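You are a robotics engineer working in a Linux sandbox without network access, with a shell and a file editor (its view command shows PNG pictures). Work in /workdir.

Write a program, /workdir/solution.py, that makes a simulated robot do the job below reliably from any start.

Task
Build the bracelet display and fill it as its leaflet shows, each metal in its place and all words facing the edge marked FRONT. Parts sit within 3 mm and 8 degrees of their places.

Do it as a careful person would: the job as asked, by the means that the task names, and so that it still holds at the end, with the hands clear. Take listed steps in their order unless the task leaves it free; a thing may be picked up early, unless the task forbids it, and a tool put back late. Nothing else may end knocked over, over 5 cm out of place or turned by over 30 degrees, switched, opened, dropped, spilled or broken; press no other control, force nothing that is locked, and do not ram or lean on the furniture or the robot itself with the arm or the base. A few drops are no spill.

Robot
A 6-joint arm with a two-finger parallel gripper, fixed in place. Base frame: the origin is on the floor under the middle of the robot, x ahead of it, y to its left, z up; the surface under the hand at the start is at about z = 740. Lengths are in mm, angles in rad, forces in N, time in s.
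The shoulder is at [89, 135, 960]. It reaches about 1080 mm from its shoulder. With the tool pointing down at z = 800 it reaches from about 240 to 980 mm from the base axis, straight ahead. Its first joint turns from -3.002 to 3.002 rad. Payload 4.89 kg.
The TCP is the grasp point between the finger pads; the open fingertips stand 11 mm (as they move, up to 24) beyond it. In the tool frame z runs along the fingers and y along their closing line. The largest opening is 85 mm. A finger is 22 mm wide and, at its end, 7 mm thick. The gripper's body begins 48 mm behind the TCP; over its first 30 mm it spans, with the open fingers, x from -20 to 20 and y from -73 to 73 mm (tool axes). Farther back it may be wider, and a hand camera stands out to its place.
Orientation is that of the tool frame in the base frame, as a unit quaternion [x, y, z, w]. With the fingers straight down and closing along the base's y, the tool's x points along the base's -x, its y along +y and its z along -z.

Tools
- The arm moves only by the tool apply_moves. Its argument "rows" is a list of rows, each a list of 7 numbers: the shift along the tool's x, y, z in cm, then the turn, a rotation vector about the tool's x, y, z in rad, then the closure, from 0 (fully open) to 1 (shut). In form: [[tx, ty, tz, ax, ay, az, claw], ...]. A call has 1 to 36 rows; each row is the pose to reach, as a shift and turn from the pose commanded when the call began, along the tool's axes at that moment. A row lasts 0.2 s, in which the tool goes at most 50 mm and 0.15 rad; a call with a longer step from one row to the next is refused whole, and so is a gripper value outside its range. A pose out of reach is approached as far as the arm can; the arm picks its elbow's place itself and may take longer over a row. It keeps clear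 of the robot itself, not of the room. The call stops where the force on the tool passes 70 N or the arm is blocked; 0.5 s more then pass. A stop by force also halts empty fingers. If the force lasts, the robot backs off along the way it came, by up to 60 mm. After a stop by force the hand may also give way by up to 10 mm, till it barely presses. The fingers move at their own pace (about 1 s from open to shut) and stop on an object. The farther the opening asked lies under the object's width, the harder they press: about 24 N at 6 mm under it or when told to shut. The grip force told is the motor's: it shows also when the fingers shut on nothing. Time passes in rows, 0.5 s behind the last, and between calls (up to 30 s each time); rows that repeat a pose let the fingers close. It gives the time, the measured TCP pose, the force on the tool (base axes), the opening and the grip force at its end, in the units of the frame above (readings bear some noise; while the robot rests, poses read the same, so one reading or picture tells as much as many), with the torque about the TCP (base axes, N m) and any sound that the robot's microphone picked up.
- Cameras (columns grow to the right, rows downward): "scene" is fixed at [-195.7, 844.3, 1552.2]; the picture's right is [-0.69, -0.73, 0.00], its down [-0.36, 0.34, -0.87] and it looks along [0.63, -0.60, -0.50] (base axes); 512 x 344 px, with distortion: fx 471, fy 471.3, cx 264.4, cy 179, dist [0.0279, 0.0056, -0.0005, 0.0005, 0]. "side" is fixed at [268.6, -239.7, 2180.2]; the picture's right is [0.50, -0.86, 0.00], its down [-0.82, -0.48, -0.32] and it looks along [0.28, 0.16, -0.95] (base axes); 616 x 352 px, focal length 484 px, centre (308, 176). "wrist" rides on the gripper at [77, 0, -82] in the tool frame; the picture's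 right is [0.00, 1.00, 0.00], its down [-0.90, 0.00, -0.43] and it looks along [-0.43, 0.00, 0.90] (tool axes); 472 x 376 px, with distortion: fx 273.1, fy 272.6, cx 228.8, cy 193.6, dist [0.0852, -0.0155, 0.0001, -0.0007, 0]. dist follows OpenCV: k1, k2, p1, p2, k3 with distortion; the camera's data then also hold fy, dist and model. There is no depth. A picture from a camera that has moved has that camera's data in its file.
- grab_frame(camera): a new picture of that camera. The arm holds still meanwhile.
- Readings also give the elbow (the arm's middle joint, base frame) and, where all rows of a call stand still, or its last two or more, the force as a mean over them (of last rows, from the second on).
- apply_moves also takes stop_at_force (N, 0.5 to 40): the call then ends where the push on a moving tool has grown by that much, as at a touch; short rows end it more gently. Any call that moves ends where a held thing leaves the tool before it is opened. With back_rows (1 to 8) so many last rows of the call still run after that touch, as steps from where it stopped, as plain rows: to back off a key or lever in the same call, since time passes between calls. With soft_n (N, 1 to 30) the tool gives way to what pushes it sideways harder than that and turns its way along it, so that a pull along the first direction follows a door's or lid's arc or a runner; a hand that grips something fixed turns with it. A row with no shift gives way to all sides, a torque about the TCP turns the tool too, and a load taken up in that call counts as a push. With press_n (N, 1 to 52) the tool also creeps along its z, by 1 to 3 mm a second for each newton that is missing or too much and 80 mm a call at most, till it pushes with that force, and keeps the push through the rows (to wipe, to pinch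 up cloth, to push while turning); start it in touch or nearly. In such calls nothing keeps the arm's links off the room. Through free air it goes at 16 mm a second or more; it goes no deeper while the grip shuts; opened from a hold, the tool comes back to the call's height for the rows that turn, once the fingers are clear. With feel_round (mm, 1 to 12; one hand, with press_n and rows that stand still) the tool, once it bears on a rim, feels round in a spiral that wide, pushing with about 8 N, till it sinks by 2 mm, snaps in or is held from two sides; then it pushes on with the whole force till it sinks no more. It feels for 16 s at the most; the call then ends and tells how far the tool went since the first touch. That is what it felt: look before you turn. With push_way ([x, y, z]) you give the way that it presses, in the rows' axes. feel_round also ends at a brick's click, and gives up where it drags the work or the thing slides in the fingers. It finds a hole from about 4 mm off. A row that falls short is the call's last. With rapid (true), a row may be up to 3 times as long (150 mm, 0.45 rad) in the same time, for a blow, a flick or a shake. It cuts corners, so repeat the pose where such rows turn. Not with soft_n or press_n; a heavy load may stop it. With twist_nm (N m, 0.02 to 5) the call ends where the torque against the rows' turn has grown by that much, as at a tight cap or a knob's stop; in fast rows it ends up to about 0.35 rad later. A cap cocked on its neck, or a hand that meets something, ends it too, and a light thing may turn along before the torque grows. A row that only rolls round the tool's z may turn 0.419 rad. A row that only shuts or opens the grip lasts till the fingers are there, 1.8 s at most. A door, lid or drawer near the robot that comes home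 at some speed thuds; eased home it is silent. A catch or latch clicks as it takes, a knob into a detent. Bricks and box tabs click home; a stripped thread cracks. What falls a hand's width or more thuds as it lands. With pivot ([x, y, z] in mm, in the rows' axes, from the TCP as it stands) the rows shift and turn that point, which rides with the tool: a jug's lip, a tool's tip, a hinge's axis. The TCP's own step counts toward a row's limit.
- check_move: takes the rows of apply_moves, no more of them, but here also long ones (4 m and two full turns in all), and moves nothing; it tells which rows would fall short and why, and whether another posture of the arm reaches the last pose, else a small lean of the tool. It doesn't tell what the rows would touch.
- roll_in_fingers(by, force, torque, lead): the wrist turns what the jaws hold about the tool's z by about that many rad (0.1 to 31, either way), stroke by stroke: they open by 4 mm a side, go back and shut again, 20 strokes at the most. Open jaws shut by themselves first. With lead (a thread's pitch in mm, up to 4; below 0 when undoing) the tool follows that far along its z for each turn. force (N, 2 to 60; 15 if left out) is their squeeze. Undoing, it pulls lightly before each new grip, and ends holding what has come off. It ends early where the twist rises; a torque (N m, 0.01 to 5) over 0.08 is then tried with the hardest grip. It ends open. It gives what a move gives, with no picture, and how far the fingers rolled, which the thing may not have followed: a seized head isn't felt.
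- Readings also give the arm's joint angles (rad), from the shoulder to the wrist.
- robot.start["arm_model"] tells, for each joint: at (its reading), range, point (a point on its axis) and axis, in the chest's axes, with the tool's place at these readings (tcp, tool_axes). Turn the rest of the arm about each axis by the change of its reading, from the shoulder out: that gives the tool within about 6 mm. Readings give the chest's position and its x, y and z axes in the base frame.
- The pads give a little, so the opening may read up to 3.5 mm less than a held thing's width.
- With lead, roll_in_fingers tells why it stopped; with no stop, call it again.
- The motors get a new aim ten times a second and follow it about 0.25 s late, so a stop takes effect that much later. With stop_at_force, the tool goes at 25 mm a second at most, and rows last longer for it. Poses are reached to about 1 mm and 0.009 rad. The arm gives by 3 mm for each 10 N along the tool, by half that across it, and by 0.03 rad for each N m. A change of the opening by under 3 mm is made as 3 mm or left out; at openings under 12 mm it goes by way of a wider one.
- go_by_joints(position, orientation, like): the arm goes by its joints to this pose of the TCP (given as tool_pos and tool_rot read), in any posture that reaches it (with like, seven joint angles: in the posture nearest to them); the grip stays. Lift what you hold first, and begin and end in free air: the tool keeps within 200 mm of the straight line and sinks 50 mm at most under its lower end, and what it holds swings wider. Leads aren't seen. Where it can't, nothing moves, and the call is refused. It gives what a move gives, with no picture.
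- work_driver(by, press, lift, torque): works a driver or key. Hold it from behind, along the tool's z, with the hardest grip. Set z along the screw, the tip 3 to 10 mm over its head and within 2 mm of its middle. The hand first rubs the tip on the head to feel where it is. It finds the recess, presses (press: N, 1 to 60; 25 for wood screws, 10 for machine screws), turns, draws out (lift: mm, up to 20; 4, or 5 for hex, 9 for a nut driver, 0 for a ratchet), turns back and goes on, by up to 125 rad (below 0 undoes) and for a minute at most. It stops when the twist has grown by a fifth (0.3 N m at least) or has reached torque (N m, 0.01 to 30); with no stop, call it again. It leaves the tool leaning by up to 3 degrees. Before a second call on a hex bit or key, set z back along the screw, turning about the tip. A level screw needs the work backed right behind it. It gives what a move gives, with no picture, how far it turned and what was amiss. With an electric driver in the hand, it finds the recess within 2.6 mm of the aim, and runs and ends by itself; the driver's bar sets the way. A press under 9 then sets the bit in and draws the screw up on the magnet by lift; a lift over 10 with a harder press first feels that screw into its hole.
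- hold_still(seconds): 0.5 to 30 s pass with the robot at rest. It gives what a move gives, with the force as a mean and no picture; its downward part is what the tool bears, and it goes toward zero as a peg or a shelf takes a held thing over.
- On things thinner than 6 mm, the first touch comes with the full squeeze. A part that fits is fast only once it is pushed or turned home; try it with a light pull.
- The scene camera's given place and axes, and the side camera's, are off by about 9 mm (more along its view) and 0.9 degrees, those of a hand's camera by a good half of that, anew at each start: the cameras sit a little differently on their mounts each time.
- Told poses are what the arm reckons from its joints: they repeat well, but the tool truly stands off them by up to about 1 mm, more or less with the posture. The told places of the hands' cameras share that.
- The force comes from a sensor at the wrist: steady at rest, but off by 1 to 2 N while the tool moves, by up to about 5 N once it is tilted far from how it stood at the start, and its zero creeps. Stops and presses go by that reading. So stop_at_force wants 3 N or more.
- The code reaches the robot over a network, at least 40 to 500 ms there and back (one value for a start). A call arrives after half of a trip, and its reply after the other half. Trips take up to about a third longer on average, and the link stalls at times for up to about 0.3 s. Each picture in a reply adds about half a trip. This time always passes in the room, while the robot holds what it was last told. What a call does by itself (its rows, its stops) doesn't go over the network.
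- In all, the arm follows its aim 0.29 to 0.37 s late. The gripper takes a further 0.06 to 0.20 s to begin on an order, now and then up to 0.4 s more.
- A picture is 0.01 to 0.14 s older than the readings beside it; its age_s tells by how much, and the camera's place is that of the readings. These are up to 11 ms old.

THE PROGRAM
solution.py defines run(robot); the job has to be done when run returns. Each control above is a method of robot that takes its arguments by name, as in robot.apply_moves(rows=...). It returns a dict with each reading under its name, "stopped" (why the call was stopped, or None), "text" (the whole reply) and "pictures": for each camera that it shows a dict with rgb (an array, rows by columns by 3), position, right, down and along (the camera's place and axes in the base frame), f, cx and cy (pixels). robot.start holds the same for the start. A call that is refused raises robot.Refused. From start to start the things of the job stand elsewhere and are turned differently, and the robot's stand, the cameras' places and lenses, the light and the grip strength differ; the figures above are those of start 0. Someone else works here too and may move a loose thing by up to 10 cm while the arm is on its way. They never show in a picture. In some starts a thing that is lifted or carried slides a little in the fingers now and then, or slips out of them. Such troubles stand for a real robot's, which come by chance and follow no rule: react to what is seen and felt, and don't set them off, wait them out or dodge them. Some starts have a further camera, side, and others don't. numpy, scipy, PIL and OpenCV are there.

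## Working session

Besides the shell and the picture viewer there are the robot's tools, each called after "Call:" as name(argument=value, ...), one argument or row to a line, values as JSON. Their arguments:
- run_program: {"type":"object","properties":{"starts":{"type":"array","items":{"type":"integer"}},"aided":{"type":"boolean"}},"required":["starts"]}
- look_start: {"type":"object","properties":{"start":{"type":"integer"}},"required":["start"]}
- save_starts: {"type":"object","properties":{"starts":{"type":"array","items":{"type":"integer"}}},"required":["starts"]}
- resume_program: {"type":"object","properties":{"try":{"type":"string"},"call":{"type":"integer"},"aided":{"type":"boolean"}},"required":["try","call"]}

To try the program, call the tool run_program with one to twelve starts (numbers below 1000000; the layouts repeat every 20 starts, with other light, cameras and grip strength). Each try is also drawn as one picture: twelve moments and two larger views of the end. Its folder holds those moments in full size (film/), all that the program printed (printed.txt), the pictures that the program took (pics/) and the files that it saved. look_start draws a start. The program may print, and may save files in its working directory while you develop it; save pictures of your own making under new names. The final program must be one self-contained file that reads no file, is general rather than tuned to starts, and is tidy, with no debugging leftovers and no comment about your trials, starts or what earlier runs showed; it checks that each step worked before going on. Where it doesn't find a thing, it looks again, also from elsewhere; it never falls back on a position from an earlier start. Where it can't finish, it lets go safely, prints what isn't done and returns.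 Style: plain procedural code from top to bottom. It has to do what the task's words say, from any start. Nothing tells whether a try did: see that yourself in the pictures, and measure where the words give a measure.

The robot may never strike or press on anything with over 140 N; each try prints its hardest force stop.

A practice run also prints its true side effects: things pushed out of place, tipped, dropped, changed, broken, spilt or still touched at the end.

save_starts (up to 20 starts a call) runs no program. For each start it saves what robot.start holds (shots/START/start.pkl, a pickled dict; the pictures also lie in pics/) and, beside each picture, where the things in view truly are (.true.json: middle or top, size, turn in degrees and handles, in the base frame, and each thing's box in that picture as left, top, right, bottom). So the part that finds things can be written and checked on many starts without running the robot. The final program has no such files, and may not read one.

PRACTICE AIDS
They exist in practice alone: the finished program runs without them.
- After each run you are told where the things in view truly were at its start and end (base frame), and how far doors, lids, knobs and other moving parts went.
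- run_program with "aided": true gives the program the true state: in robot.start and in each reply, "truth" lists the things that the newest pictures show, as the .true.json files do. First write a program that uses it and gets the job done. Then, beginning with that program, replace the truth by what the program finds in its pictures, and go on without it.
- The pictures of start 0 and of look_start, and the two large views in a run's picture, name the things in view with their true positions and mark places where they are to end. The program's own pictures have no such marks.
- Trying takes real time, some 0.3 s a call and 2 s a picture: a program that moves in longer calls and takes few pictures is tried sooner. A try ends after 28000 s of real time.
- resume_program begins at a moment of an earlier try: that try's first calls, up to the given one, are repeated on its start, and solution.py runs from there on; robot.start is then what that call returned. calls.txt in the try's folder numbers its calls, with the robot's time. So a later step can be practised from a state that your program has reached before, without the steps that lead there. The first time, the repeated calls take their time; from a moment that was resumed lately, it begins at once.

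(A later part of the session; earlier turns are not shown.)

Call:
run_program(
  starts=[81,82,83,84,85,86,87,88,89,91,92,95],
)

```text
start 81: the program ran to its end; ended at 1773 s after 1074 calls; force stops 0; side effects: none; picture: runs/040_start81/film.png
truly, at the start (base frame, mm): display plinth middle [478.0, 462.0, 749.0], turned -41.0 degrees; stepped side middle [302.0, 773.0, 815.0], turned 45.0 degrees; cuff former middle [672.0, 339.0, 761.0], turned -45.0 degrees; aluminium wide cuff middle [444.0, 242.0, 747.0], turned -13.0 degrees; stepped side middle [332.0, 802.0, 815.0], turned 45.0 degrees; cuff former middle [735.0, 276.0, 761.0], turned -45.0 degrees; brass wide cuff middle [558.0, 221.0, 755.0], turned 122.0 degrees; cuff former middle [818.0, 241.0, 761.0], turned -68.0 degrees; cuff former middle [914.0, 269.0, 758.0], turned 55.0 degrees; display step middle [223.0, 694.0, 766.0], turned -45.0 degrees; cuff former middle [703.0, 403.0, 761.0], turned 24.0 degrees; copper wide cuff middle [630.0, 4.0, 747.0], turned -53.0 degrees; display step middle [166.0, 637.0, 766.0], turned -45.0 degrees; cuff former middle [785.0, 171.0, 761.0], turned 123.0 degrees; aluminium wide cuff middle [601.0, 316.0, 755.0], turned -126.0 degrees; brass wide cuff middle [660.0, 166.0, 755.0], turned 80.0 degrees
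truly, at the end (base frame, mm): display plinth middle [478.0, 462.0, 749.0], turned -41.0 degrees; stepped side middle [563.0, 387.0, 809.0], turned -41.0 degrees; cuff former middle [441.0, 523.0, 842.0], turned 139.0 degrees; aluminium wide cuff middle [490.0, 476.0, 836.0], turned -41.0 degrees; stepped side middle [393.0, 536.0, 809.0], turned -41.0 degrees; cuff former middle [491.0, 373.0, 806.0], turned 139.0 degrees; brass wide cuff middle [438.0, 417.0, 800.0], turned -43.0 degrees; cuff former middle [439.0, 418.0, 806.0], turned 139.0 degrees; cuff former middle [543.0, 434.0, 842.0], turned -41.0 degrees; display step middle [492.0, 479.0, 828.0], turned 139.0 degrees; cuff former middle [492.0, 479.0, 842.0], turned -41.0 degrees; copper wide cuff middle [489.0, 372.0, 800.0], turned -43.0 degrees; display step middle [440.0, 418.0, 792.0], turned 139.0 degrees; cuff former middle [389.0, 463.0, 806.0], turned -41.0 degrees; aluminium wide cuff middle [387.0, 462.0, 800.0], turned -40.0 degrees; brass wide cuff middle [541.0, 432.0, 836.0], turned -40.0 degrees
The cuff slipped out of the fingers.
The display is built and filled.

start 82: the program ran to its end; ended at 2047 s after 1098 calls; force stops 0; side effects: none; picture: runs/040_start82/film.png
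truly, at the start (base frame, mm): display plinth middle [680.0, -121.0, 749.0], turned 82.0 degrees; stepped side middle [761.0, 217.0, 815.0], turned -2.0 degrees; cuff former middle [715.0, -335.0, 761.0], turned -90.0 degrees; aluminium wide cuff middle [470.0, -321.0, 747.0], turned -10.0 degrees; stepped side middle [803.0, 216.0, 815.0], turned -2.0 degrees; cuff former middle [715.0, -425.0, 761.0], turned -90.0 degrees; brass wide cuff middle [558.0, -512.0, 755.0], turned -44.0 degrees; cuff former middle [715.0, -515.0, 761.0], turned -90.0 degrees; cuff former middle [785.0, -515.0, 761.0], turned -90.0 degrees; display step middle [649.0, 220.0, 766.0], turned -92.0 degrees; cuff former middle [816.0, -339.0, 761.0], turned 91.0 degrees; copper wide cuff middle [643.0, -515.0, 755.0], turned -90.0 degrees; display step middle [569.0, 223.0, 766.0], turned -92.0 degrees; cuff former middle [818.0, -435.0, 761.0], turned 23.0 degrees; aluminium wide cuff middle [621.0, -323.0, 755.0], turned -80.0 degrees; brass wide cuff middle [643.0, -425.0, 755.0], turned -90.0 degrees
truly, at the end (base frame, mm): display plinth middle [680.0, -121.0, 749.0], turned 82.0 degrees; stepped side middle [695.0, -9.0, 809.0], turned 82.0 degrees; cuff former middle [727.0, -197.0, 806.0], turned 83.0 degrees; aluminium wide cuff middle [729.0, -197.0, 800.0], turned 84.0 degrees; stepped side middle [664.0, -233.0, 809.0], turned 82.0 degrees; cuff former middle [745.0, -62.0, 806.0], turned 83.0 degrees; brass wide cuff middle [668.0, -51.0, 836.0], turned 86.0 degrees; cuff former middle [648.0, -186.0, 842.0], turned 83.0 degrees; cuff former middle [736.0, -129.0, 806.0], turned -98.0 degrees; display step middle [657.0, -118.0, 828.0], turned 82.0 degrees; cuff former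 middle [666.0, -51.0, 842.0], turned -96.0 degrees; copper wide cuff middle [747.0, -62.0, 800.0], turned 82.0 degrees; display step middle [736.0, -129.0, 792.0], turned 82.0 degrees; cuff former middle [657.0, -119.0, 842.0], turned -97.0 degrees; aluminium wide cuff middle [659.0, -119.0, 836.0], turned 82.0 degrees; brass wide cuff middle [738.0, -130.0, 800.0], turned 81.0 degrees
The side slipped out of the fingers.
The former slipped out of the fingers.
The display is built and filled.

start 83: the program ran to its end; ended at 1626 s after 993 calls; force stops 0; side effects: none; picture: runs/040_start83/film.png
truly, at the start (base frame, mm): display plinth middle [538.0, 424.0, 749.0], turned 21.0 degrees; stepped side middle [396.0, 748.0, 815.0], turned 46.0 degrees; cuff former middle [743.0, 336.0, 761.0], turned -46.0 degrees; aluminium wide cuff middle [664.0, 189.0, 755.0], turned -179.0 degrees; stepped side middle [425.0, 778.0, 815.0], turned 46.0 degrees; cuff former middle [806.0, 271.0, 761.0], turned -46.0 degrees; brass wide cuff middle [648.0, 40.0, 747.0], turned -158.0 degrees; cuff former middle [868.0, 206.0, 761.0], turned -46.0 degrees; cuff former middle [928.0, 242.0, 761.0], turned 47.0 degrees; display step middle [318.0, 667.0, 766.0], turned -44.0 degrees; cuff former middle [794.0, 384.0, 761.0], turned -46.0 degrees; copper wide cuff middle [816.0, 156.0, 755.0], turned -46.0 degrees; display step middle [262.0, 610.0, 766.0], turned -44.0 degrees; cuff former middle [856.0, 320.0, 761.0], turned -46.0 degrees; aluminium wide cuff middle [691.0, 286.0, 755.0], turned -46.0 degrees; brass wide cuff middle [754.0, 221.0, 755.0], turned -46.0 degrees
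truly, at the end (base frame, mm): display plinth middle [538.0, 424.0, 749.0], turned 21.0 degrees; stepped side middle [433.0, 384.0, 809.0], turned 21.0 degrees; cuff former middle [496.0, 346.0, 806.0], turned -159.0 degrees; aluminium wide cuff middle [532.0, 444.0, 836.0], turned 21.0 degrees; stepped side middle [644.0, 466.0, 809.0], turned 21.0 degrees; cuff former middle [595.0, 470.0, 842.0], turned -158.0 degrees; brass wide cuff middle [560.0, 369.0, 800.0], turned 20.0 degrees; cuff former middle [468.0, 421.0, 842.0], turned -159.0 degrees; cuff former middle [623.0, 395.0, 806.0], turned 21.0 degrees; display step middle [531.0, 446.0, 828.0], turned -159.0 degrees; cuff former middle [559.0, 371.0, 806.0], turned -158.0 degrees; copper wide cuff middle [624.0, 394.0, 800.0], turned 20.0 degrees; display step middle [559.0, 371.0, 792.0], turned -159.0 degrees; cuff former middle [531.0, 446.0, 842.0], turned 22.0 degrees; aluminium wide cuff middle [497.0, 344.0, 800.0], turned 21.0 degrees; brass wide cuff middle [596.0, 468.0, 836.0], turned 22.0 degrees
The display is built and filled.

start 84: the program ran to its end; ended at 1560 s after 983 calls; force stops 0; side effects: none; picture: runs/040_start84/film.png
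truly, at the start (base frame, mm): display plinth middle [422.0, 489.0, 749.0], turned -43.0 degrees; stepped side middle [282.0, 796.0, 815.0], turned 48.0 degrees; cuff former middle [665.0, 353.0, 761.0], turned -75.0 degrees; aluminium wide cuff middle [433.0, 256.0, 747.0], turned 96.0 degrees; stepped side middle [310.0, 828.0, 815.0], turned 48.0 degrees; cuff former middle [752.0, 264.0, 761.0], turned 171.0 degrees; brass wide cuff middle [539.0, 142.0, 747.0], turned -74.0 degrees; cuff former middle [798.0, 198.0, 758.0], turned -50.0 degrees; cuff former middle [828.0, 314.0, 761.0], turned 76.0 degrees; display step middle [207.0, 713.0, 766.0], turned -42.0 degrees; cuff former middle [686.0, 424.0, 761.0], turned -45.0 degrees; copper wide cuff middle [713.0, 196.0, 755.0], turned -45.0 degrees; display step middle [154.0, 654.0, 766.0], turned -42.0 degrees; cuff former middle [750.0, 360.0, 761.0], turned -45.0 degrees; aluminium wide cuff middle [586.0, 324.0, 755.0], turned -45.0 degrees; brass wide cuff middle [620.0, 236.0, 755.0], turned -145.0 degrees
truly, at the end (base frame, mm): display plinth middle [422.0, 489.0, 749.0], turned -43.0 degrees; stepped side middle [340.0, 567.0, 809.0], turned -42.0 degrees; cuff former middle [389.0, 552.0, 842.0], turned -43.0 degrees; aluminium wide cuff middle [438.0, 504.0, 836.0], turned -42.0 degrees; stepped side middle [506.0, 412.0, 809.0], turned -43.0 degrees; cuff former middle [385.0, 447.0, 806.0], turned 137.0 degrees; brass wide cuff middle [487.0, 457.0, 836.0], turned -41.0 degrees; cuff former middle [489.0, 459.0, 842.0], turned 137.0 degrees; cuff former middle [335.0, 493.0, 806.0], turned 137.0 degrees; display step middle [439.0, 506.0, 828.0], turned 137.0 degrees; cuff former middle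 [439.0, 506.0, 842.0], turned 137.0 degrees; copper wide cuff middle [387.0, 550.0, 836.0], turned -43.0 degrees; display step middle [385.0, 447.0, 792.0], turned 137.0 degrees; cuff former middle [434.0, 400.0, 806.0], turned 138.0 degrees; aluminium wide cuff middle [333.0, 492.0, 800.0], turned -43.0 degrees; brass wide cuff middle [383.0, 446.0, 800.0], turned -42.0 degrees
The display is built and filled.

start 85: the program ran to its end; ended at 1665 s after 979 calls; force stops 0; side effects: none; picture: runs/040_start85/film.png
truly, at the start (base frame, mm): display plinth middle [481.0, 475.0, 749.0], turned -43.0 degrees; stepped side middle [372.0, 776.0, 815.0], turned 45.0 degrees; cuff former middle [692.0, 400.0, 761.0], turned -168.0 degrees; aluminium wide cuff middle [575.0, 243.0, 753.0], turned -118.0 degrees; stepped side middle [402.0, 806.0, 815.0], turned 45.0 degrees; cuff former middle [771.0, 311.0, 761.0], turned -45.0 degrees; brass wide cuff middle [634.0, 172.0, 752.0], turned 74.0 degrees; cuff former middle [843.0, 236.0, 761.0], turned -39.0 degrees; cuff former middle [884.0, 297.0, 761.0], turned -45.0 degrees; display step middle [293.0, 697.0, 766.0], turned -45.0 degrees; cuff former middle [759.0, 447.0, 761.0], turned 27.0 degrees; copper wide cuff middle [783.0, 197.0, 755.0], turned -45.0 degrees; display step middle [237.0, 640.0, 766.0], turned -45.0 degrees; cuff former middle [820.0, 361.0, 761.0], turned -45.0 degrees; aluminium wide cuff middle [656.0, 324.0, 755.0], turned -45.0 degrees; brass wide cuff middle [720.0, 260.0, 755.0], turned -45.0 degrees
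truly, at the end (base frame, mm): display plinth middle [481.0, 475.0, 749.0], turned -43.0 degrees; stepped side middle [565.0, 399.0, 809.0], turned -43.0 degrees; cuff former middle [448.0, 540.0, 842.0], turned 137.0 degrees; aluminium wide cuff middle [496.0, 492.0, 836.0], turned -42.0 degrees; stepped side middle [400.0, 553.0, 809.0], turned -43.0 degrees; cuff former middle [498.0, 493.0, 842.0], turned 137.0 degrees; brass wide cuff middle [546.0, 445.0, 836.0], turned -41.0 degrees; cuff former middle [547.0, 446.0, 842.0], turned 137.0 degrees; cuff former middle [394.0, 481.0, 806.0], turned 137.0 degrees; display step middle [498.0, 493.0, 828.0], turned 137.0 degrees; cuff former middle [443.0, 434.0, 806.0], turned -43.0 degrees; copper wide cuff middle [446.0, 539.0, 836.0], turned -46.0 degrees; display step middle [443.0, 434.0, 792.0], turned 137.0 degrees; cuff former middle [492.0, 388.0, 806.0], turned 138.0 degrees; aluminium wide cuff middle [392.0, 480.0, 800.0], turned -42.0 degrees; brass wide cuff middle [441.0, 432.0, 800.0], turned -43.0 degrees
The display is built and filled.

start 86: the program ran to its end; ended at 235 s after 114 calls; force stops 0; side effects: none; picture: runs/040_start86/film.png
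truly, at the start (base frame, mm): display plinth middle [664.0, -102.0, 749.0], turned 8.0 degrees; stepped side middle [759.0, 190.0, 815.0], turned -5.0 degrees; cuff former middle [715.0, -335.0, 761.0], turned -90.0 degrees; aluminium wide cuff middle [450.0, -318.0, 747.0], turned 34.0 degrees; stepped side middle [801.0, 186.0, 815.0], turned -5.0 degrees; cuff former middle [715.0, -425.0, 761.0], turned -90.0 degrees; brass wide cuff middle [572.0, -391.0, 755.0], turned 24.0 degrees; cuff former middle [715.0, -515.0, 761.0], turned -90.0 degrees; cuff former middle [785.0, -515.0, 761.0], turned -90.0 degrees; display step middle [647.0, 198.0, 766.0], turned -95.0 degrees; cuff former middle [798.0, -350.0, 761.0], turned 103.0 degrees; copper wide cuff middle [594.0, -530.0, 755.0], turned -80.0 degrees; display step middle [567.0, 205.0, 766.0], turned -95.0 degrees; cuff former middle [785.0, -425.0, 761.0], turned -90.0 degrees; aluminium wide cuff middle [642.0, -319.0, 755.0], turned 172.0 degrees; brass wide cuff middle [643.0, -425.0, 755.0], turned -90.0 degrees
truly, at the end (base frame, mm): display plinth middle [664.0, -102.0, 749.0], turned 8.0 degrees; stepped side middle [759.0, 190.0, 815.0], turned -5.0 degrees; cuff former middle [715.0, -335.0, 761.0], turned -90.0 degrees; aluminium wide cuff middle [450.0, -318.0, 747.0], turned 34.0 degrees; stepped side middle [801.0, 186.0, 815.0], turned -5.0 degrees; cuff former middle [715.0, -425.0, 761.0], turned -90.0 degrees; brass wide cuff middle [572.0, -391.0, 755.0], turned 24.0 degrees; cuff former middle [715.0, -515.0, 761.0], turned -90.0 degrees; cuff former middle [785.0, -515.0, 761.0], turned -90.0 degrees; display step middle [647.0, 198.0, 766.0], turned -95.0 degrees; cuff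 former middle [798.0, -350.0, 761.0], turned 103.0 degrees; copper wide cuff middle [594.0, -530.0, 755.0], turned -80.0 degrees; display step middle [567.0, 205.0, 766.0], turned -95.0 degrees; cuff former middle [785.0, -425.0, 761.0], turned -90.0 degrees; aluminium wide cuff middle [642.0, -319.0, 755.0], turned 172.0 degrees; brass wide cuff middle [643.0, -425.0, 755.0], turned -90.0 degrees
Not done: right side; left side; lower step; upper step; left former of the lower step; middle former of the lower step; right former of the lower step; left former of the upper step; middle former of the upper step; right former of the upper step; aluminium cuff on the left former of the lower step; aluminium cuff on the middle former of the upper step; brass cuff on the middle former of the lower step; brass cuff on the right former of the upper step; copper cuff on the right former of the lower step; copper cuff on the left former of the upper step; sign

start 87: the program ran to its end; ended at 1767 s after 1056 calls; force stops 0; side effects: none; picture: runs/040_start87/film.png
truly, at the start (base frame, mm): display plinth middle [441.0, 469.0, 749.0], turned -44.0 degrees; stepped side middle [282.0, 790.0, 815.0], turned 44.0 degrees; cuff former middle [636.0, 375.0, 761.0], turned -45.0 degrees; aluminium wide cuff middle [464.0, 177.0, 747.0], turned 15.0 degrees; stepped side middle [313.0, 819.0, 815.0], turned 44.0 degrees; cuff former middle [700.0, 311.0, 761.0], turned -45.0 degrees; brass wide cuff middle [391.0, 256.0, 747.0], turned 22.0 degrees; cuff former middle [810.0, 213.0, 758.0], turned 93.0 degrees; cuff former middle [859.0, 315.0, 759.0], turned 86.0 degrees; display step middle [202.0, 712.0, 766.0], turned -46.0 degrees; cuff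 former middle [662.0, 483.0, 758.0], turned -80.0 degrees; copper wide cuff middle [713.0, 196.0, 755.0], turned -45.0 degrees; display step middle [144.0, 656.0, 766.0], turned -46.0 degrees; cuff former middle [784.0, 356.0, 761.0], turned -59.0 degrees; aluminium wide cuff middle [541.0, 280.0, 755.0], turned 176.0 degrees; brass wide cuff middle [649.0, 260.0, 755.0], turned -45.0 degrees
truly, at the end (base frame, mm): display plinth middle [441.0, 468.0, 749.0], turned -44.0 degrees; stepped side middle [523.0, 390.0, 809.0], turned -44.0 degrees; cuff former middle [353.0, 473.0, 806.0], turned 136.0 degrees; aluminium wide cuff middle [455.0, 483.0, 836.0], turned -43.0 degrees; stepped side middle [360.0, 546.0, 809.0], turned -44.0 degrees; cuff former middle [451.0, 379.0, 806.0], turned 136.0 degrees; brass wide cuff middle [400.0, 424.0, 800.0], turned -43.0 degrees; cuff former middle [505.0, 437.0, 842.0], turned 136.0 degrees; cuff former middle [407.0, 531.0, 842.0], turned -44.0 degrees; display step middle [457.0, 484.0, 828.0], turned 136.0 degrees; cuff former middle [456.0, 484.0, 842.0], turned -44.0 degrees; copper wide cuff middle [405.0, 529.0, 836.0], turned -43.0 degrees; display step middle [402.0, 426.0, 792.0], turned 136.0 degrees; cuff former middle [402.0, 426.0, 806.0], turned 136.0 degrees; aluminium wide cuff middle [351.0, 471.0, 800.0], turned -44.0 degrees; brass wide cuff middle [505.0, 435.0, 836.0], turned -43.0 degrees
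The display is built and filled.

start 88: the program ran to its end; ended at 1738 s after 1085 calls; force stops 0; side effects: none; picture: runs/040_start88/film.png
truly, at the start (base frame, mm): display plinth middle [488.0, 460.0, 749.0], turned -45.0 degrees; stepped side middle [345.0, 727.0, 815.0], turned 43.0 degrees; cuff former middle [638.0, 344.0, 761.0], turned 171.0 degrees; aluminium wide cuff middle [568.0, 69.0, 747.0], turned -5.0 degrees; stepped side middle [376.0, 756.0, 815.0], turned 43.0 degrees; cuff former middle [734.0, 272.0, 761.0], turned -46.0 degrees; brass wide cuff middle [466.0, 175.0, 747.0], turned -158.0 degrees; cuff former middle [797.0, 208.0, 761.0], turned -46.0 degrees; cuff former middle [901.0, 230.0, 759.0], turned -176.0 degrees; display step middle [263.0, 651.0, 766.0], turned -47.0 degrees; cuff former middle [721.0, 385.0, 761.0], turned -46.0 degrees; copper wide cuff middle [772.0, 139.0, 755.0], turned -72.0 degrees; display step middle [204.0, 597.0, 766.0], turned -47.0 degrees; cuff former middle [818.0, 287.0, 761.0], turned -135.0 degrees; aluminium wide cuff middle [592.0, 249.0, 755.0], turned 10.0 degrees; brass wide cuff middle [642.0, 197.0, 755.0], turned -136.0 degrees
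truly, at the end (base frame, mm): display plinth middle [488.0, 459.0, 749.0], turned -45.0 degrees; stepped side middle [568.0, 379.0, 809.0], turned -45.0 degrees; cuff former middle [504.0, 475.0, 842.0], turned 134.0 degrees; aluminium wide cuff middle [398.0, 466.0, 800.0], turned -45.0 degrees; stepped side middle [408.0, 540.0, 809.0], turned -45.0 degrees; cuff former middle [447.0, 419.0, 806.0], turned 135.0 degrees; brass wide cuff middle [445.0, 417.0, 800.0], turned -46.0 degrees; cuff former middle [400.0, 467.0, 806.0], turned 134.0 degrees; cuff former middle [552.0, 426.0, 842.0], turned 134.0 degrees; display step middle [504.0, 475.0, 828.0], turned 135.0 degrees; cuff former middle [495.0, 371.0, 806.0], turned 135.0 degrees; copper wide cuff middle [494.0, 369.0, 800.0], turned -46.0 degrees; display step middle [447.0, 419.0, 792.0], turned 135.0 degrees; cuff former middle [456.0, 523.0, 842.0], turned 135.0 degrees; aluminium wide cuff middle [502.0, 474.0, 836.0], turned -45.0 degrees; brass wide cuff middle [550.0, 426.0, 836.0], turned -45.0 degrees
The cuff slipped out of the fingers.
The display is built and filled.

start 89: the program ran to its end; ended at 1673 s after 1019 calls; force stops 0; side effects: none; picture: runs/040_start89/film.png
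truly, at the start (base frame, mm): display plinth middle [522.0, 498.0, 749.0], turned -52.0 degrees; stepped side middle [354.0, 796.0, 815.0], turned 53.0 degrees; cuff former middle [707.0, 375.0, 761.0], turned -45.0 degrees; aluminium wide cuff middle [583.0, 145.0, 747.0], turned -103.0 degrees; stepped side middle [380.0, 829.0, 815.0], turned 53.0 degrees; cuff former middle [771.0, 311.0, 761.0], turned -45.0 degrees; brass wide cuff middle [670.0, 211.0, 755.0], turned -45.0 degrees; cuff former middle [849.0, 232.0, 761.0], turned -112.0 degrees; cuff former middle [943.0, 305.0, 758.0], turned 132.0 degrees; display step middle [286.0, 707.0, 766.0], turned -37.0 degrees; cuff former middle [757.0, 424.0, 761.0], turned -45.0 degrees; copper wide cuff middle [783.0, 197.0, 755.0], turned -45.0 degrees; display step middle [237.0, 643.0, 766.0], turned -37.0 degrees; cuff former middle [855.0, 354.0, 761.0], turned -105.0 degrees; aluminium wide cuff middle [656.0, 324.0, 755.0], turned -45.0 degrees; brass wide cuff middle [720.0, 260.0, 755.0], turned -45.0 degrees
truly, at the end (base frame, mm): display plinth middle [522.0, 498.0, 749.0], turned -52.0 degrees; stepped side middle [593.0, 410.0, 809.0], turned -52.0 degrees; cuff former middle [519.0, 410.0, 806.0], turned 128.0 degrees; aluminium wide cuff middle [539.0, 512.0, 836.0], turned -51.0 degrees; stepped side middle [453.0, 587.0, 809.0], turned -52.0 degrees; cuff former middle [540.0, 513.0, 842.0], turned 129.0 degrees; brass wide cuff middle [581.0, 458.0, 836.0], turned -51.0 degrees; cuff former middle [478.0, 463.0, 806.0], turned 128.0 degrees; cuff former middle [582.0, 460.0, 842.0], turned -52.0 degrees; display step middle [540.0, 513.0, 828.0], turned 128.0 degrees; cuff former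 middle [499.0, 566.0, 842.0], turned -52.0 degrees; copper wide cuff middle [497.0, 566.0, 836.0], turned -54.0 degrees; display step middle [478.0, 463.0, 792.0], turned 128.0 degrees; cuff former middle [436.0, 517.0, 806.0], turned -52.0 degrees; aluminium wide cuff middle [433.0, 516.0, 800.0], turned -51.0 degrees; brass wide cuff middle [476.0, 460.0, 800.0], turned -54.0 degrees
The display is built and filled.

start 91: the program ran to its end; ended at 1585 s after 1040 calls; force stops 0; side effects: none; picture: runs/040_start91/film.png
truly, at the start (base frame, mm): display plinth middle [575.0, 361.0, 749.0], turned 43.0 degrees; stepped side middle [406.0, 675.0, 815.0], turned 45.0 degrees; cuff former middle [721.0, 294.0, 761.0], turned -11.0 degrees; aluminium wide cuff middle [638.0, 34.0, 747.0], turned 25.0 degrees; stepped side middle [435.0, 705.0, 815.0], turned 45.0 degrees; cuff former middle [806.0, 205.0, 761.0], turned -45.0 degrees; brass wide cuff middle [706.0, 105.0, 755.0], turned -45.0 degrees; cuff former middle [870.0, 141.0, 761.0], turned -45.0 degrees; cuff former middle [928.0, 220.0, 761.0], turned -112.0 degrees; display step middle [327.0, 596.0, 766.0], turned -45.0 degrees; cuff former middle [795.0, 346.0, 761.0], turned 137.0 degrees; copper wide cuff middle [847.0, 66.0, 755.0], turned -114.0 degrees; display step middle [270.0, 539.0, 766.0], turned -45.0 degrees; cuff former middle [871.0, 274.0, 761.0], turned -75.0 degrees; aluminium wide cuff middle [639.0, 210.0, 755.0], turned 121.0 degrees; brass wide cuff middle [738.0, 151.0, 755.0], turned 135.0 degrees
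truly, at the end (base frame, mm): display plinth middle [575.0, 361.0, 749.0], turned 43.0 degrees; stepped side middle [658.0, 438.0, 809.0], turned 43.0 degrees; cuff former middle [510.0, 331.0, 842.0], turned -140.0 degrees; aluminium wide cuff middle [566.0, 271.0, 800.0], turned 44.0 degrees; stepped side middle [492.0, 284.0, 809.0], turned 43.0 degrees; cuff former middle [615.0, 319.0, 806.0], turned -137.0 degrees; brass wide cuff middle [616.0, 317.0, 800.0], turned 42.0 degrees; cuff former middle [609.0, 424.0, 842.0], turned -137.0 degrees; cuff former middle [559.0, 377.0, 842.0], turned -137.0 degrees; display step middle [560.0, 378.0, 828.0], turned -137.0 degrees; cuff former middle [564.0, 272.0, 806.0], turned 43.0 degrees; copper wide cuff middle [666.0, 363.0, 800.0], turned 44.0 degrees; display step middle [614.0, 319.0, 792.0], turned -137.0 degrees; cuff former middle [664.0, 365.0, 806.0], turned -136.0 degrees; aluminium wide cuff middle [561.0, 376.0, 836.0], turned 46.0 degrees; brass wide cuff middle [611.0, 422.0, 836.0], turned 45.0 degrees
The display is built and filled.

start 92: the program ran to its end; ended at 210 s after 116 calls; force stops 0; side effects: none; picture: runs/040_start92/film.png
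truly, at the start (base frame, mm): display plinth middle [522.0, 420.0, 749.0], turned -35.0 degrees; stepped side middle [338.0, 734.0, 815.0], turned 54.0 degrees; cuff former middle [707.0, 304.0, 761.0], turned -45.0 degrees; aluminium wide cuff middle [607.0, 203.0, 755.0], turned -45.0 degrees; stepped side middle [362.0, 768.0, 815.0], turned 54.0 degrees; cuff former middle [771.0, 240.0, 761.0], turned -45.0 degrees; brass wide cuff middle [490.0, 190.0, 747.0], turned 72.0 degrees; cuff former middle [747.0, 13.0, 759.0], turned -151.0 degrees; cuff former middle [915.0, 255.0, 759.0], turned 9.0 degrees; display step middle [273.0, 643.0, 766.0], turned -36.0 degrees; cuff former middle [757.0, 353.0, 761.0], turned -45.0 degrees; copper wide cuff middle [783.0, 126.0, 755.0], turned -45.0 degrees; display step middle [226.0, 578.0, 766.0], turned -36.0 degrees; cuff former middle [882.0, 145.0, 759.0], turned -12.0 degrees; aluminium wide cuff middle [656.0, 253.0, 755.0], turned -45.0 degrees; brass wide cuff middle [720.0, 189.0, 755.0], turned -45.0 degrees
truly, at the end (base frame, mm): display plinth middle [522.0, 420.0, 749.0], turned -35.0 degrees; stepped side middle [338.0, 734.0, 815.0], turned 54.0 degrees; cuff former middle [707.0, 304.0, 761.0], turned -45.0 degrees; aluminium wide cuff middle [607.0, 203.0, 755.0], turned -45.0 degrees; stepped side middle [362.0, 768.0, 815.0], turned 54.0 degrees; cuff former middle [771.0, 240.0, 761.0], turned -45.0 degrees; brass wide cuff middle [490.0, 190.0, 747.0], turned 72.0 degrees; cuff former middle [747.0, 13.0, 759.0], turned -151.0 degrees; cuff former middle [915.0, 255.0, 759.0], turned 9.0 degrees; display step middle [273.0, 643.0, 766.0], turned -36.0 degrees; cuff former middle [757.0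, 353.0, 761.0], turned -45.0 degrees; copper wide cuff middle [783.0, 126.0, 755.0], turned -45.0 degrees; display step middle [226.0, 578.0, 766.0], turned -36.0 degrees; cuff former middle [882.0, 145.0, 759.0], turned -12.0 degrees; aluminium wide cuff middle [656.0, 253.0, 755.0], turned -45.0 degrees; brass wide cuff middle [720.0, 189.0, 755.0], turned -45.0 degrees
Not done: right side; left side; lower step; upper step; left former of the lower step; middle former of the lower step; right former of the lower step; left former of the upper step; middle former of the upper step; right former of the upper step; aluminium cuff on the left former of the lower step; aluminium cuff on the middle former of the upper step; brass cuff on the middle former of the lower step; brass cuff on the right former of the upper step; copper cuff on the right former of the lower step; copper cuff on the left former of the upper step; sign

start 95: the program ran to its end; ended at 1853 s after 1006 calls; force stops 0; side effects: none; picture: runs/040_start95/film.png
truly, at the start (base frame, mm): display plinth middle [661.0, -20.0, 749.0], turned -94.0 degrees; stepped side middle [765.0, 289.0, 815.0], turned 3.0 degrees; cuff former middle [721.0, -211.0, 761.0], turned -27.0 degrees; aluminium wide cuff middle [460.0, -399.0, 747.0], turned 149.0 degrees; stepped side middle [807.0, 291.0, 815.0], turned 3.0 degrees; cuff former middle [707.0, -291.0, 761.0], turned -81.0 degrees; brass wide cuff middle [573.0, -325.0, 755.0], turned -90.0 degrees; cuff former middle [715.0, -415.0, 761.0], turned -90.0 degrees; cuff former middle [804.0, -407.0, 761.0], turned 147.0 degrees; display step middle [653.0, 282.0, 766.0], turned -87.0 degrees; cuff former middle [809.0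, -199.0, 761.0], turned -75.0 degrees; copper wide cuff middle [623.0, -432.0, 755.0], turned -170.0 degrees; display step middle [573.0, 278.0, 766.0], turned -87.0 degrees; cuff former middle [778.0, -302.0, 761.0], turned -171.0 degrees; aluminium wide cuff middle [582.0, -212.0, 755.0], turned 144.0 degrees; brass wide cuff middle [643.0, -325.0, 755.0], turned -90.0 degrees
truly, at the end (base frame, mm): display plinth middle [661.0, -20.0, 749.0], turned -94.0 degrees; stepped side middle [670.0, 92.0, 809.0], turned -94.0 degrees; cuff former middle [678.0, -90.0, 842.0], turned -95.0 degrees; aluminium wide cuff middle [607.0, 52.0, 800.0], turned -95.0 degrees; stepped side middle [653.0, -133.0, 809.0], turned -94.0 degrees; cuff former middle [688.0, 46.0, 842.0], turned 86.0 degrees; brass wide cuff middle [676.0, -90.0, 836.0], turned -94.0 degrees; cuff former middle [604.0, -16.0, 806.0], turned 85.0 degrees; cuff former middle [609.0, 52.0, 806.0], turned 86.0 degrees; display step middle [683.0, -22.0, 828.0], turned 86.0 degrees; cuff former middle [599.0, -84.0, 806.0], turned 86.0 degrees; copper wide cuff middle [597.0, -83.0, 800.0], turned -94.0 degrees; display step middle [604.0, -16.0, 792.0], turned 86.0 degrees; cuff former middle [683.0, -22.0, 842.0], turned 86.0 degrees; aluminium wide cuff middle [681.0, -22.0, 836.0], turned -94.0 degrees; brass wide cuff middle [601.0, -16.0, 800.0], turned -95.0 degrees
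The display is built and filled.
```

```bash
cd /workdir/dev; sed -n 1,218p s6_find.py; ls ../runs/040_start86/pics | head -50 | tr '\n' ' '
```

```text
# ---------------------------------------------------------------- finding the parts

COUNT = {"board": 1, "side": 2, "step": 2, "sign": 1, "former": 6, "cuff": 6}
# The heights over the table at which each kind is laid out.
LAID_OUT = {"board": (0,), "side": (24,), "step": (18,), "sign": (12,), "former": (0, 8), "cuff": (0, 8)}
# The ways in which a part can be put down on level ground, upright first. A step is laid flat from its end.
RESTS = {"side": [pose(z=13), pose(z=5, pitch=90), pose(z=5, pitch=-90)],
         "step": [pose(), pose(z=118.6, pitch=-68), pose(z=16, roll=180)],
         "former": [pose(), pose(z=20.1, roll=90), pose(z=20.1, roll=-90), pose(z=26, roll=180)],
         "cuff": [pose(), pose(z=23.2, roll=90), pose(z=19.5, roll=-90), pose(z=15, roll=180)]}
# The pitches and rolls at which a fallen part is looked for.
LEANS = {"side": [(0, 0), (0, 15), (0, -15), *((way * pitch, 0) for pitch in (20, 45, 70, 90) for way in (1, -1))],
         "step": [(0, 0), *((way * pitch, turn * roll) for way in (1, -1) for turn in (1, -1)
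                                      for pitch, roll in ((10, 0), (20, 0), (0, 25), (0, 55), (0, 90), (12, 25)))],
         "sign": list(product((0, 10, 20, 30), (0, 45, -45, 90))),
         "former": [(30, 0), (60, 0), *((0, roll) for roll in (0, 30, 60, 90, 135, 180))],
         "cuff": [(30, 0), (-30, 0), (65, 0), (-65, 0), *((0, roll) for roll in (0, 30, -30, 60, -60, 90, -90))]}
# The heights over the table on which it may have come to rest.
LEVELS = (0, 8, 20, 40, 53, 66, 79, 89, 102, 115)
# Up to which turn, and in which steps.
FALLEN_TURNS = {"side": (360, 4), "step": (180, 3), "sign": (360, 3), "former": (360, 15), "cuff": (360, 15)}
# The turns that put a part upside down where it is.
FLIPS = {"step": pose(z=STEP_THICKNESS, roll=180), "former": pose(z=21.6, roll=180),
         "cuff": pose(z=15, pitch=180), "sign": pose(z=44.2, pitch=180)}
SIGN_TURNS = [flip @ pose(yaw=yaw) for flip in (pose(), FLIPS["sign"]) for yaw in (0, 180)]
# The agreement from which on a part counts as found.
CONFIRMED = {"board": 0.45, "side": 0.42, "step": 0.38, "sign": 0.4, "former": 0.33, "cuff": 0.28}
# Points inside those kinds of parts that have a colour of their own.
INSIDE = {"former": patch((-17, 17), (-7, 7), 13, 5), "step": patch((-100, 100), (-18, 18), 4.5, 9),
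          "sign": transform(pose(roll=90), patch((-100, 100), (6, 38), 0, 8)),
          "side": transform(pose(pitch=-90), patch((5, 55), (0, 80), 0, 8))}
# How the viewpoints are moved from one survey of the table to the next.
SURVEY_SHIFTS = ((0, 0), (-80, 60), (60, 30))
# How each metal tints what it mirrors.
TINTS = {"aluminium": (0.0, 0.0), "brass": (0.47, -1.2), "copper": (0.85, -0.62)}
# What is stamped on the cuffs of each metal.
WORDS = {"aluminium": "be kind", "brass": "courage", "copper": "blessed"}


def parts_of(kind):
    return [part for part in state["parts"] if part["kind"] == kind]


def display():
    """The plinth and what has been put in place on it."""
    return [part for part in state["parts"] if part["placed"]]


def bodies_of(parts):
    return [(SHAPES[part["kind"]], part["pose"]) for part in parts]


def hiding(*parts):
    """The other known parts, which may hide these."""
    return bodies_of(all_but(state["held"], *parts))


def lettering(views, T, points):
    """How much the brightness varies over these points of a part, as it does where words stand."""
    colours = colours_at(views, T, points)
    return np.std(brightness(colours)) if len(colours) > 30 else 0.0


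def sign_faces(views, T):
    """Straightened pictures of the front of a sign at pose T, from the views that show it."""
    x, z = np.meshgrid(np.arange(-90, 91, 1.5), np.arange(35, 8, -1))
    front, faces = transform(T, np.stack([x, np.full(x.shape, -1.9), z], -1)), []
    for view in views:
        (pixels, inside), eye = project(view, front), transform(inverse(T), camera_of(view)[:3, 3])
        if eye[1] < -0.3 * np.linalg.norm(eye) and inside.mean() > 0.7:
            faces.append(brightness(sample(view["image"], pixels)))
    return faces


def sign_words(views, T):
    """The clearest picture of the strip on which the words of a sign at pose T stand."""
    return max((face[5:-5, 4:-4] for face in sign_faces(views, T)), key=np.std, default=np.zeros((1, 1)))


def strokes_of(image):
    return cv2.GaussianBlur(image, (0, 0), 0.7) - cv2.GaussianBlur(image, (0, 0), 3, sigmaY=0.5)


def word_match(word, view, T):
    """How well the wall of a cuff at pose T, unrolled, matches this word written the right way up."""
    canvas = np.zeros((108, 600), np.uint8)
    for place, letter in zip(300 + 58 * (np.arange(len(word)) - len(word) // 2), word):
        width = cv2.getTextSize(letter, cv2.FONT_HERSHEY_SIMPLEX, 2, 1)[0][0]
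        cv2.putText(canvas, letter, (int(place + 1 - width / 2), 76), cv2.FONT_HERSHEY_SIMPLEX, 2, 255, 6)
    written = cv2.GaussianBlur(cv2.resize(np.float32(canvas), (161, 41), interpolation=cv2.INTER_AREA), (0, 0), 1.4)
    wall = [oval_edges(30.7, 23.2, z, np.linspace(210, 330, 161), [])[:, :3] for z in np.linspace(14, 1, 41)]
    seen = brightness(sample(view["image"], project(view, transform(T, wall))[0]))
    return np.abs(cv2.matchTemplate(strokes_of(seen)[2:-2, 17:-17], strokes_of(written)[7:-7, 22:-22],
                                    cv2.TM_CCOEFF_NORMED)).max()


def tints_of(cuff, views):
    """Compares the colours on a cuff's wall with those of the ground that the wall mirrors."""
    T, rows, tints = cuff["pose"], oval_edges(29.8, 22.3, 7.5, np.linspace(130, 410, 57), [(1, 0)]), []
    for view in views:
        to_eye = transform(inverse(T), camera_of(view)[:3, 3]) - rows[:, :3]
        slant = (to_eye * rows[:, 6:9]).sum(1) / np.linalg.norm(to_eye, axis=1)
        out, seen, both = np.sign(slant)[:, None] * rows[:, 6:9], np.abs(slant) > 0.25, []
        for points in (transform(T, rows[:, :3] + out), transform(T, rows[:, :3] + 9 * out - [0, 0, 7.5])):
            pixels, inside = project(view, points)
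            seen &= inside & ~blocked(view, points, hiding(cuff))
            both.append(tint_of(sample(view["image"], pixels)))
        tints.append((both[0] - both[1])[seen])
    return np.vstack(tints)


def name_metals(seen, views):
    """Adds what the views show of these cuffs' colours, and shares the metals out, two cuffs to each.

    The cuffs just seen count most, and those in place keep their metal.
    """
    def misfit(cuff, metal):
        weight = min(len(cuff["tints"]) / 20, 1) * (1 + any(cuff is one for one in seen))
        return (weight * np.sum((np.median(cuff["tints"], axis=0) - TINTS[metal]) ** 2)
                + 100 * (cuff["placed"] and cuff["metal"] != metal))
    for cuff in seen:
        if tilt_of(cuff["pose"]) < 25 and cuff["pose"][2, 3] < TABLE + 14:
            cuff["tints"] = np.vstack([cuff["tints"], tints_of(cuff, views)])
    cuffs, metals = parts_of("cuff"), 2 * list(TINTS)
    if cuffs:
        for i, j in zip(*linear_sum_assignment([[misfit(cuff, metal) for metal in metals] for cuff in cuffs])):
            cuffs[i]["metal"] = metals[j]


def middle_of(kind, T):
    return transform(T, [0, 0, SHAPES[kind]["points"][:, 2].max() / 2])


def overlap(kind, T, others):
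    """How deep a part at this pose would reach into the table or into other parts."""
    points = transform(T, SHAPES[kind]["points"][::3])
    depths = [TABLE - points[:, 2].min()]
    for shape, other in others:
        local = transform(inverse(other), points)[:, None]
        depths.append(np.minimum(local - shape["boxes"][:, 0], shape["boxes"][:, 1] - local).min(-1).max(initial=0))
    return max(depths)


def has_space(kind, T, play):
    """Whether a part at this pose keeps out of the table, the leaflet and the known parts."""
    middle = middle_of(kind, T)
    return (overlap(kind, T, hiding()) < play and cdist([middle[:2]], state["leaflet"][:, :2]).min() > 10
            and all(np.linalg.norm(middle - middle_of(kind, twin["pose"])) > 12 for twin in parts_of(kind)))


def is_steady(kind, T, play):
    """Whether a part at this pose has its weight over the places where it touches the table and the known parts."""
    points = transform(T, SHAPES[kind]["points"])
    near = obstacles()
    near = near[((near > points.min(0) - 15) & (near < points.max(0) + 15)).all(1)]
    gaps = np.minimum(points[:, 2] - TABLE, cdist(points, near).min(1, initial=99) - 3)
    touching = np.float32(points[gaps < play, :2])
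    middle = tuple(map(float, points.mean(0)[:2]))
    return len(touching) > 0 and cv2.pointPolygonTest(cv2.convexHull(touching), middle, True) > -3 * play


def looks_right(kind, views, T):
    """Whether a part can lie at this pose, and the colour there suits its kind.

    A former is dark and unlike the table; the sign isn't wooden.
    """
    if kind in ("former", "sign"):
        colours = colours_at(views, T, INSIDE[kind], hiding())
        if len(colours) < 10:
            return False
        colour = np.median(colours, axis=0)
        bright = colour[0] > 0.45 * state["plinth_red"]
        if kind == "former" and (bright or bareness(colour) > 0.4):
            return False
        if kind == "sign" and bright and tint_of(colour)[0] > state["table_tint"][0] + 0.35:
            return False
    return kind == "board" or has_space(kind, T, 4)


def may_be_laid_out(kind, T):
    """Whether a pose isn't behind the leaflet, is off the plinth for a large part, and apart from the known parts."""
    x, y, _ = transform(inverse(state["table"]), T[:3, 3])
    if x > 310 or (kind not in ("former", "cuff") and np.hypot(x, y) < 200):
        return False
    for other in all_but(*parts_of("board"), *parts_of("tray")):
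        distance = np.hypot(*(middle_of(kind, T) - middle_of(other["kind"], other["pose"]))[:2])
        if kind != "board" and distance < (30 if kind == other["kind"] else 22):
            return False
    return True


def fit_loose(kind, views, guess, others):
    """Fits a loose part: lying as laid out if it may be, else level at any height, or else anyhow."""
    laid_out = [pose(*guess[:2, 3], TABLE + height, yaw_of(guess)) for height in LAID_OUT[kind]
                if abs(guess[2, 3] - TABLE - height) < 12 and tilt_of(guess) < 25]
    level = [levelled(guess)] if tilt_of(guess) < 25 and not laid_out else []
    return fit(kind, views, [(laid_out, LYING), (level, LEVEL), ([guess], LOOSE)], others)


def nudged(kind, T):
    """Poses that are tipped or shifted a little from this one, to all sides."""
    about, nudges = pose(*middle_of(kind, T)), (pose(pitch=6), pose(z=3, pitch=15), pose(8, 0, 6), pose(8, 0, -6))
    return [about @ pose(yaw=turn) @ nudge @ pose(yaw=-turn) @ inverse(about) @ T
            for turn in range(0, 360, 45) for nudge in nudges]


def add_part(kind, T, views):
    part = {"kind": kind, "pose": T, "last_held": T, "metal": None, "tints": np.zeros((1, 2)),
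            "placed": False, "handled": False, "fallen": False, "failed": []}
    if kind in INSIDE:
        part["colour"] = np.median(colours_at(views, T, INSIDE[kind]), axis=0)
    if kind == "sign":
        part["pose"] = max(T, T @ pose(yaw=180), key=lambda turned: sign_words(views, turned).std())
        part["words"] = strokes_of(sign_words(views, part["pose"]))
    state["parts"].append(part)

000_scene.json 000_scene.png 000_side.json 000_side.png 000_wrist.json 000_wrist.png 001_scene.json 001_scene.png 004_wrist.json 004_wrist.png 009_wrist.json 009_wrist.png 014_wrist.json 014_wrist.png 019_wrist.json 019_wrist.png 024_wrist.json 024_wrist.png 029_wrist.json 029_wrist.png 034_wrist.json 034_wrist.png 035_scene.json 035_scene.png 040_wrist.json 040_wrist.png 045_wrist.json 045_wrist.png 050_wrist.json 050_wrist.png 055_wrist.json 055_wrist.png 060_wrist.json 060_wrist.png 065_wrist.json 065_wrist.png 070_wrist.json 070_wrist.png 071_scene.json 071_scene.png 075_wrist.json 075_wrist.png 080_wrist.json 080_wrist.png 085_wrist.json 085_wrist.png 090_wrist.json 090_wrist.png 095_wrist.json 095_wrist.png 
```

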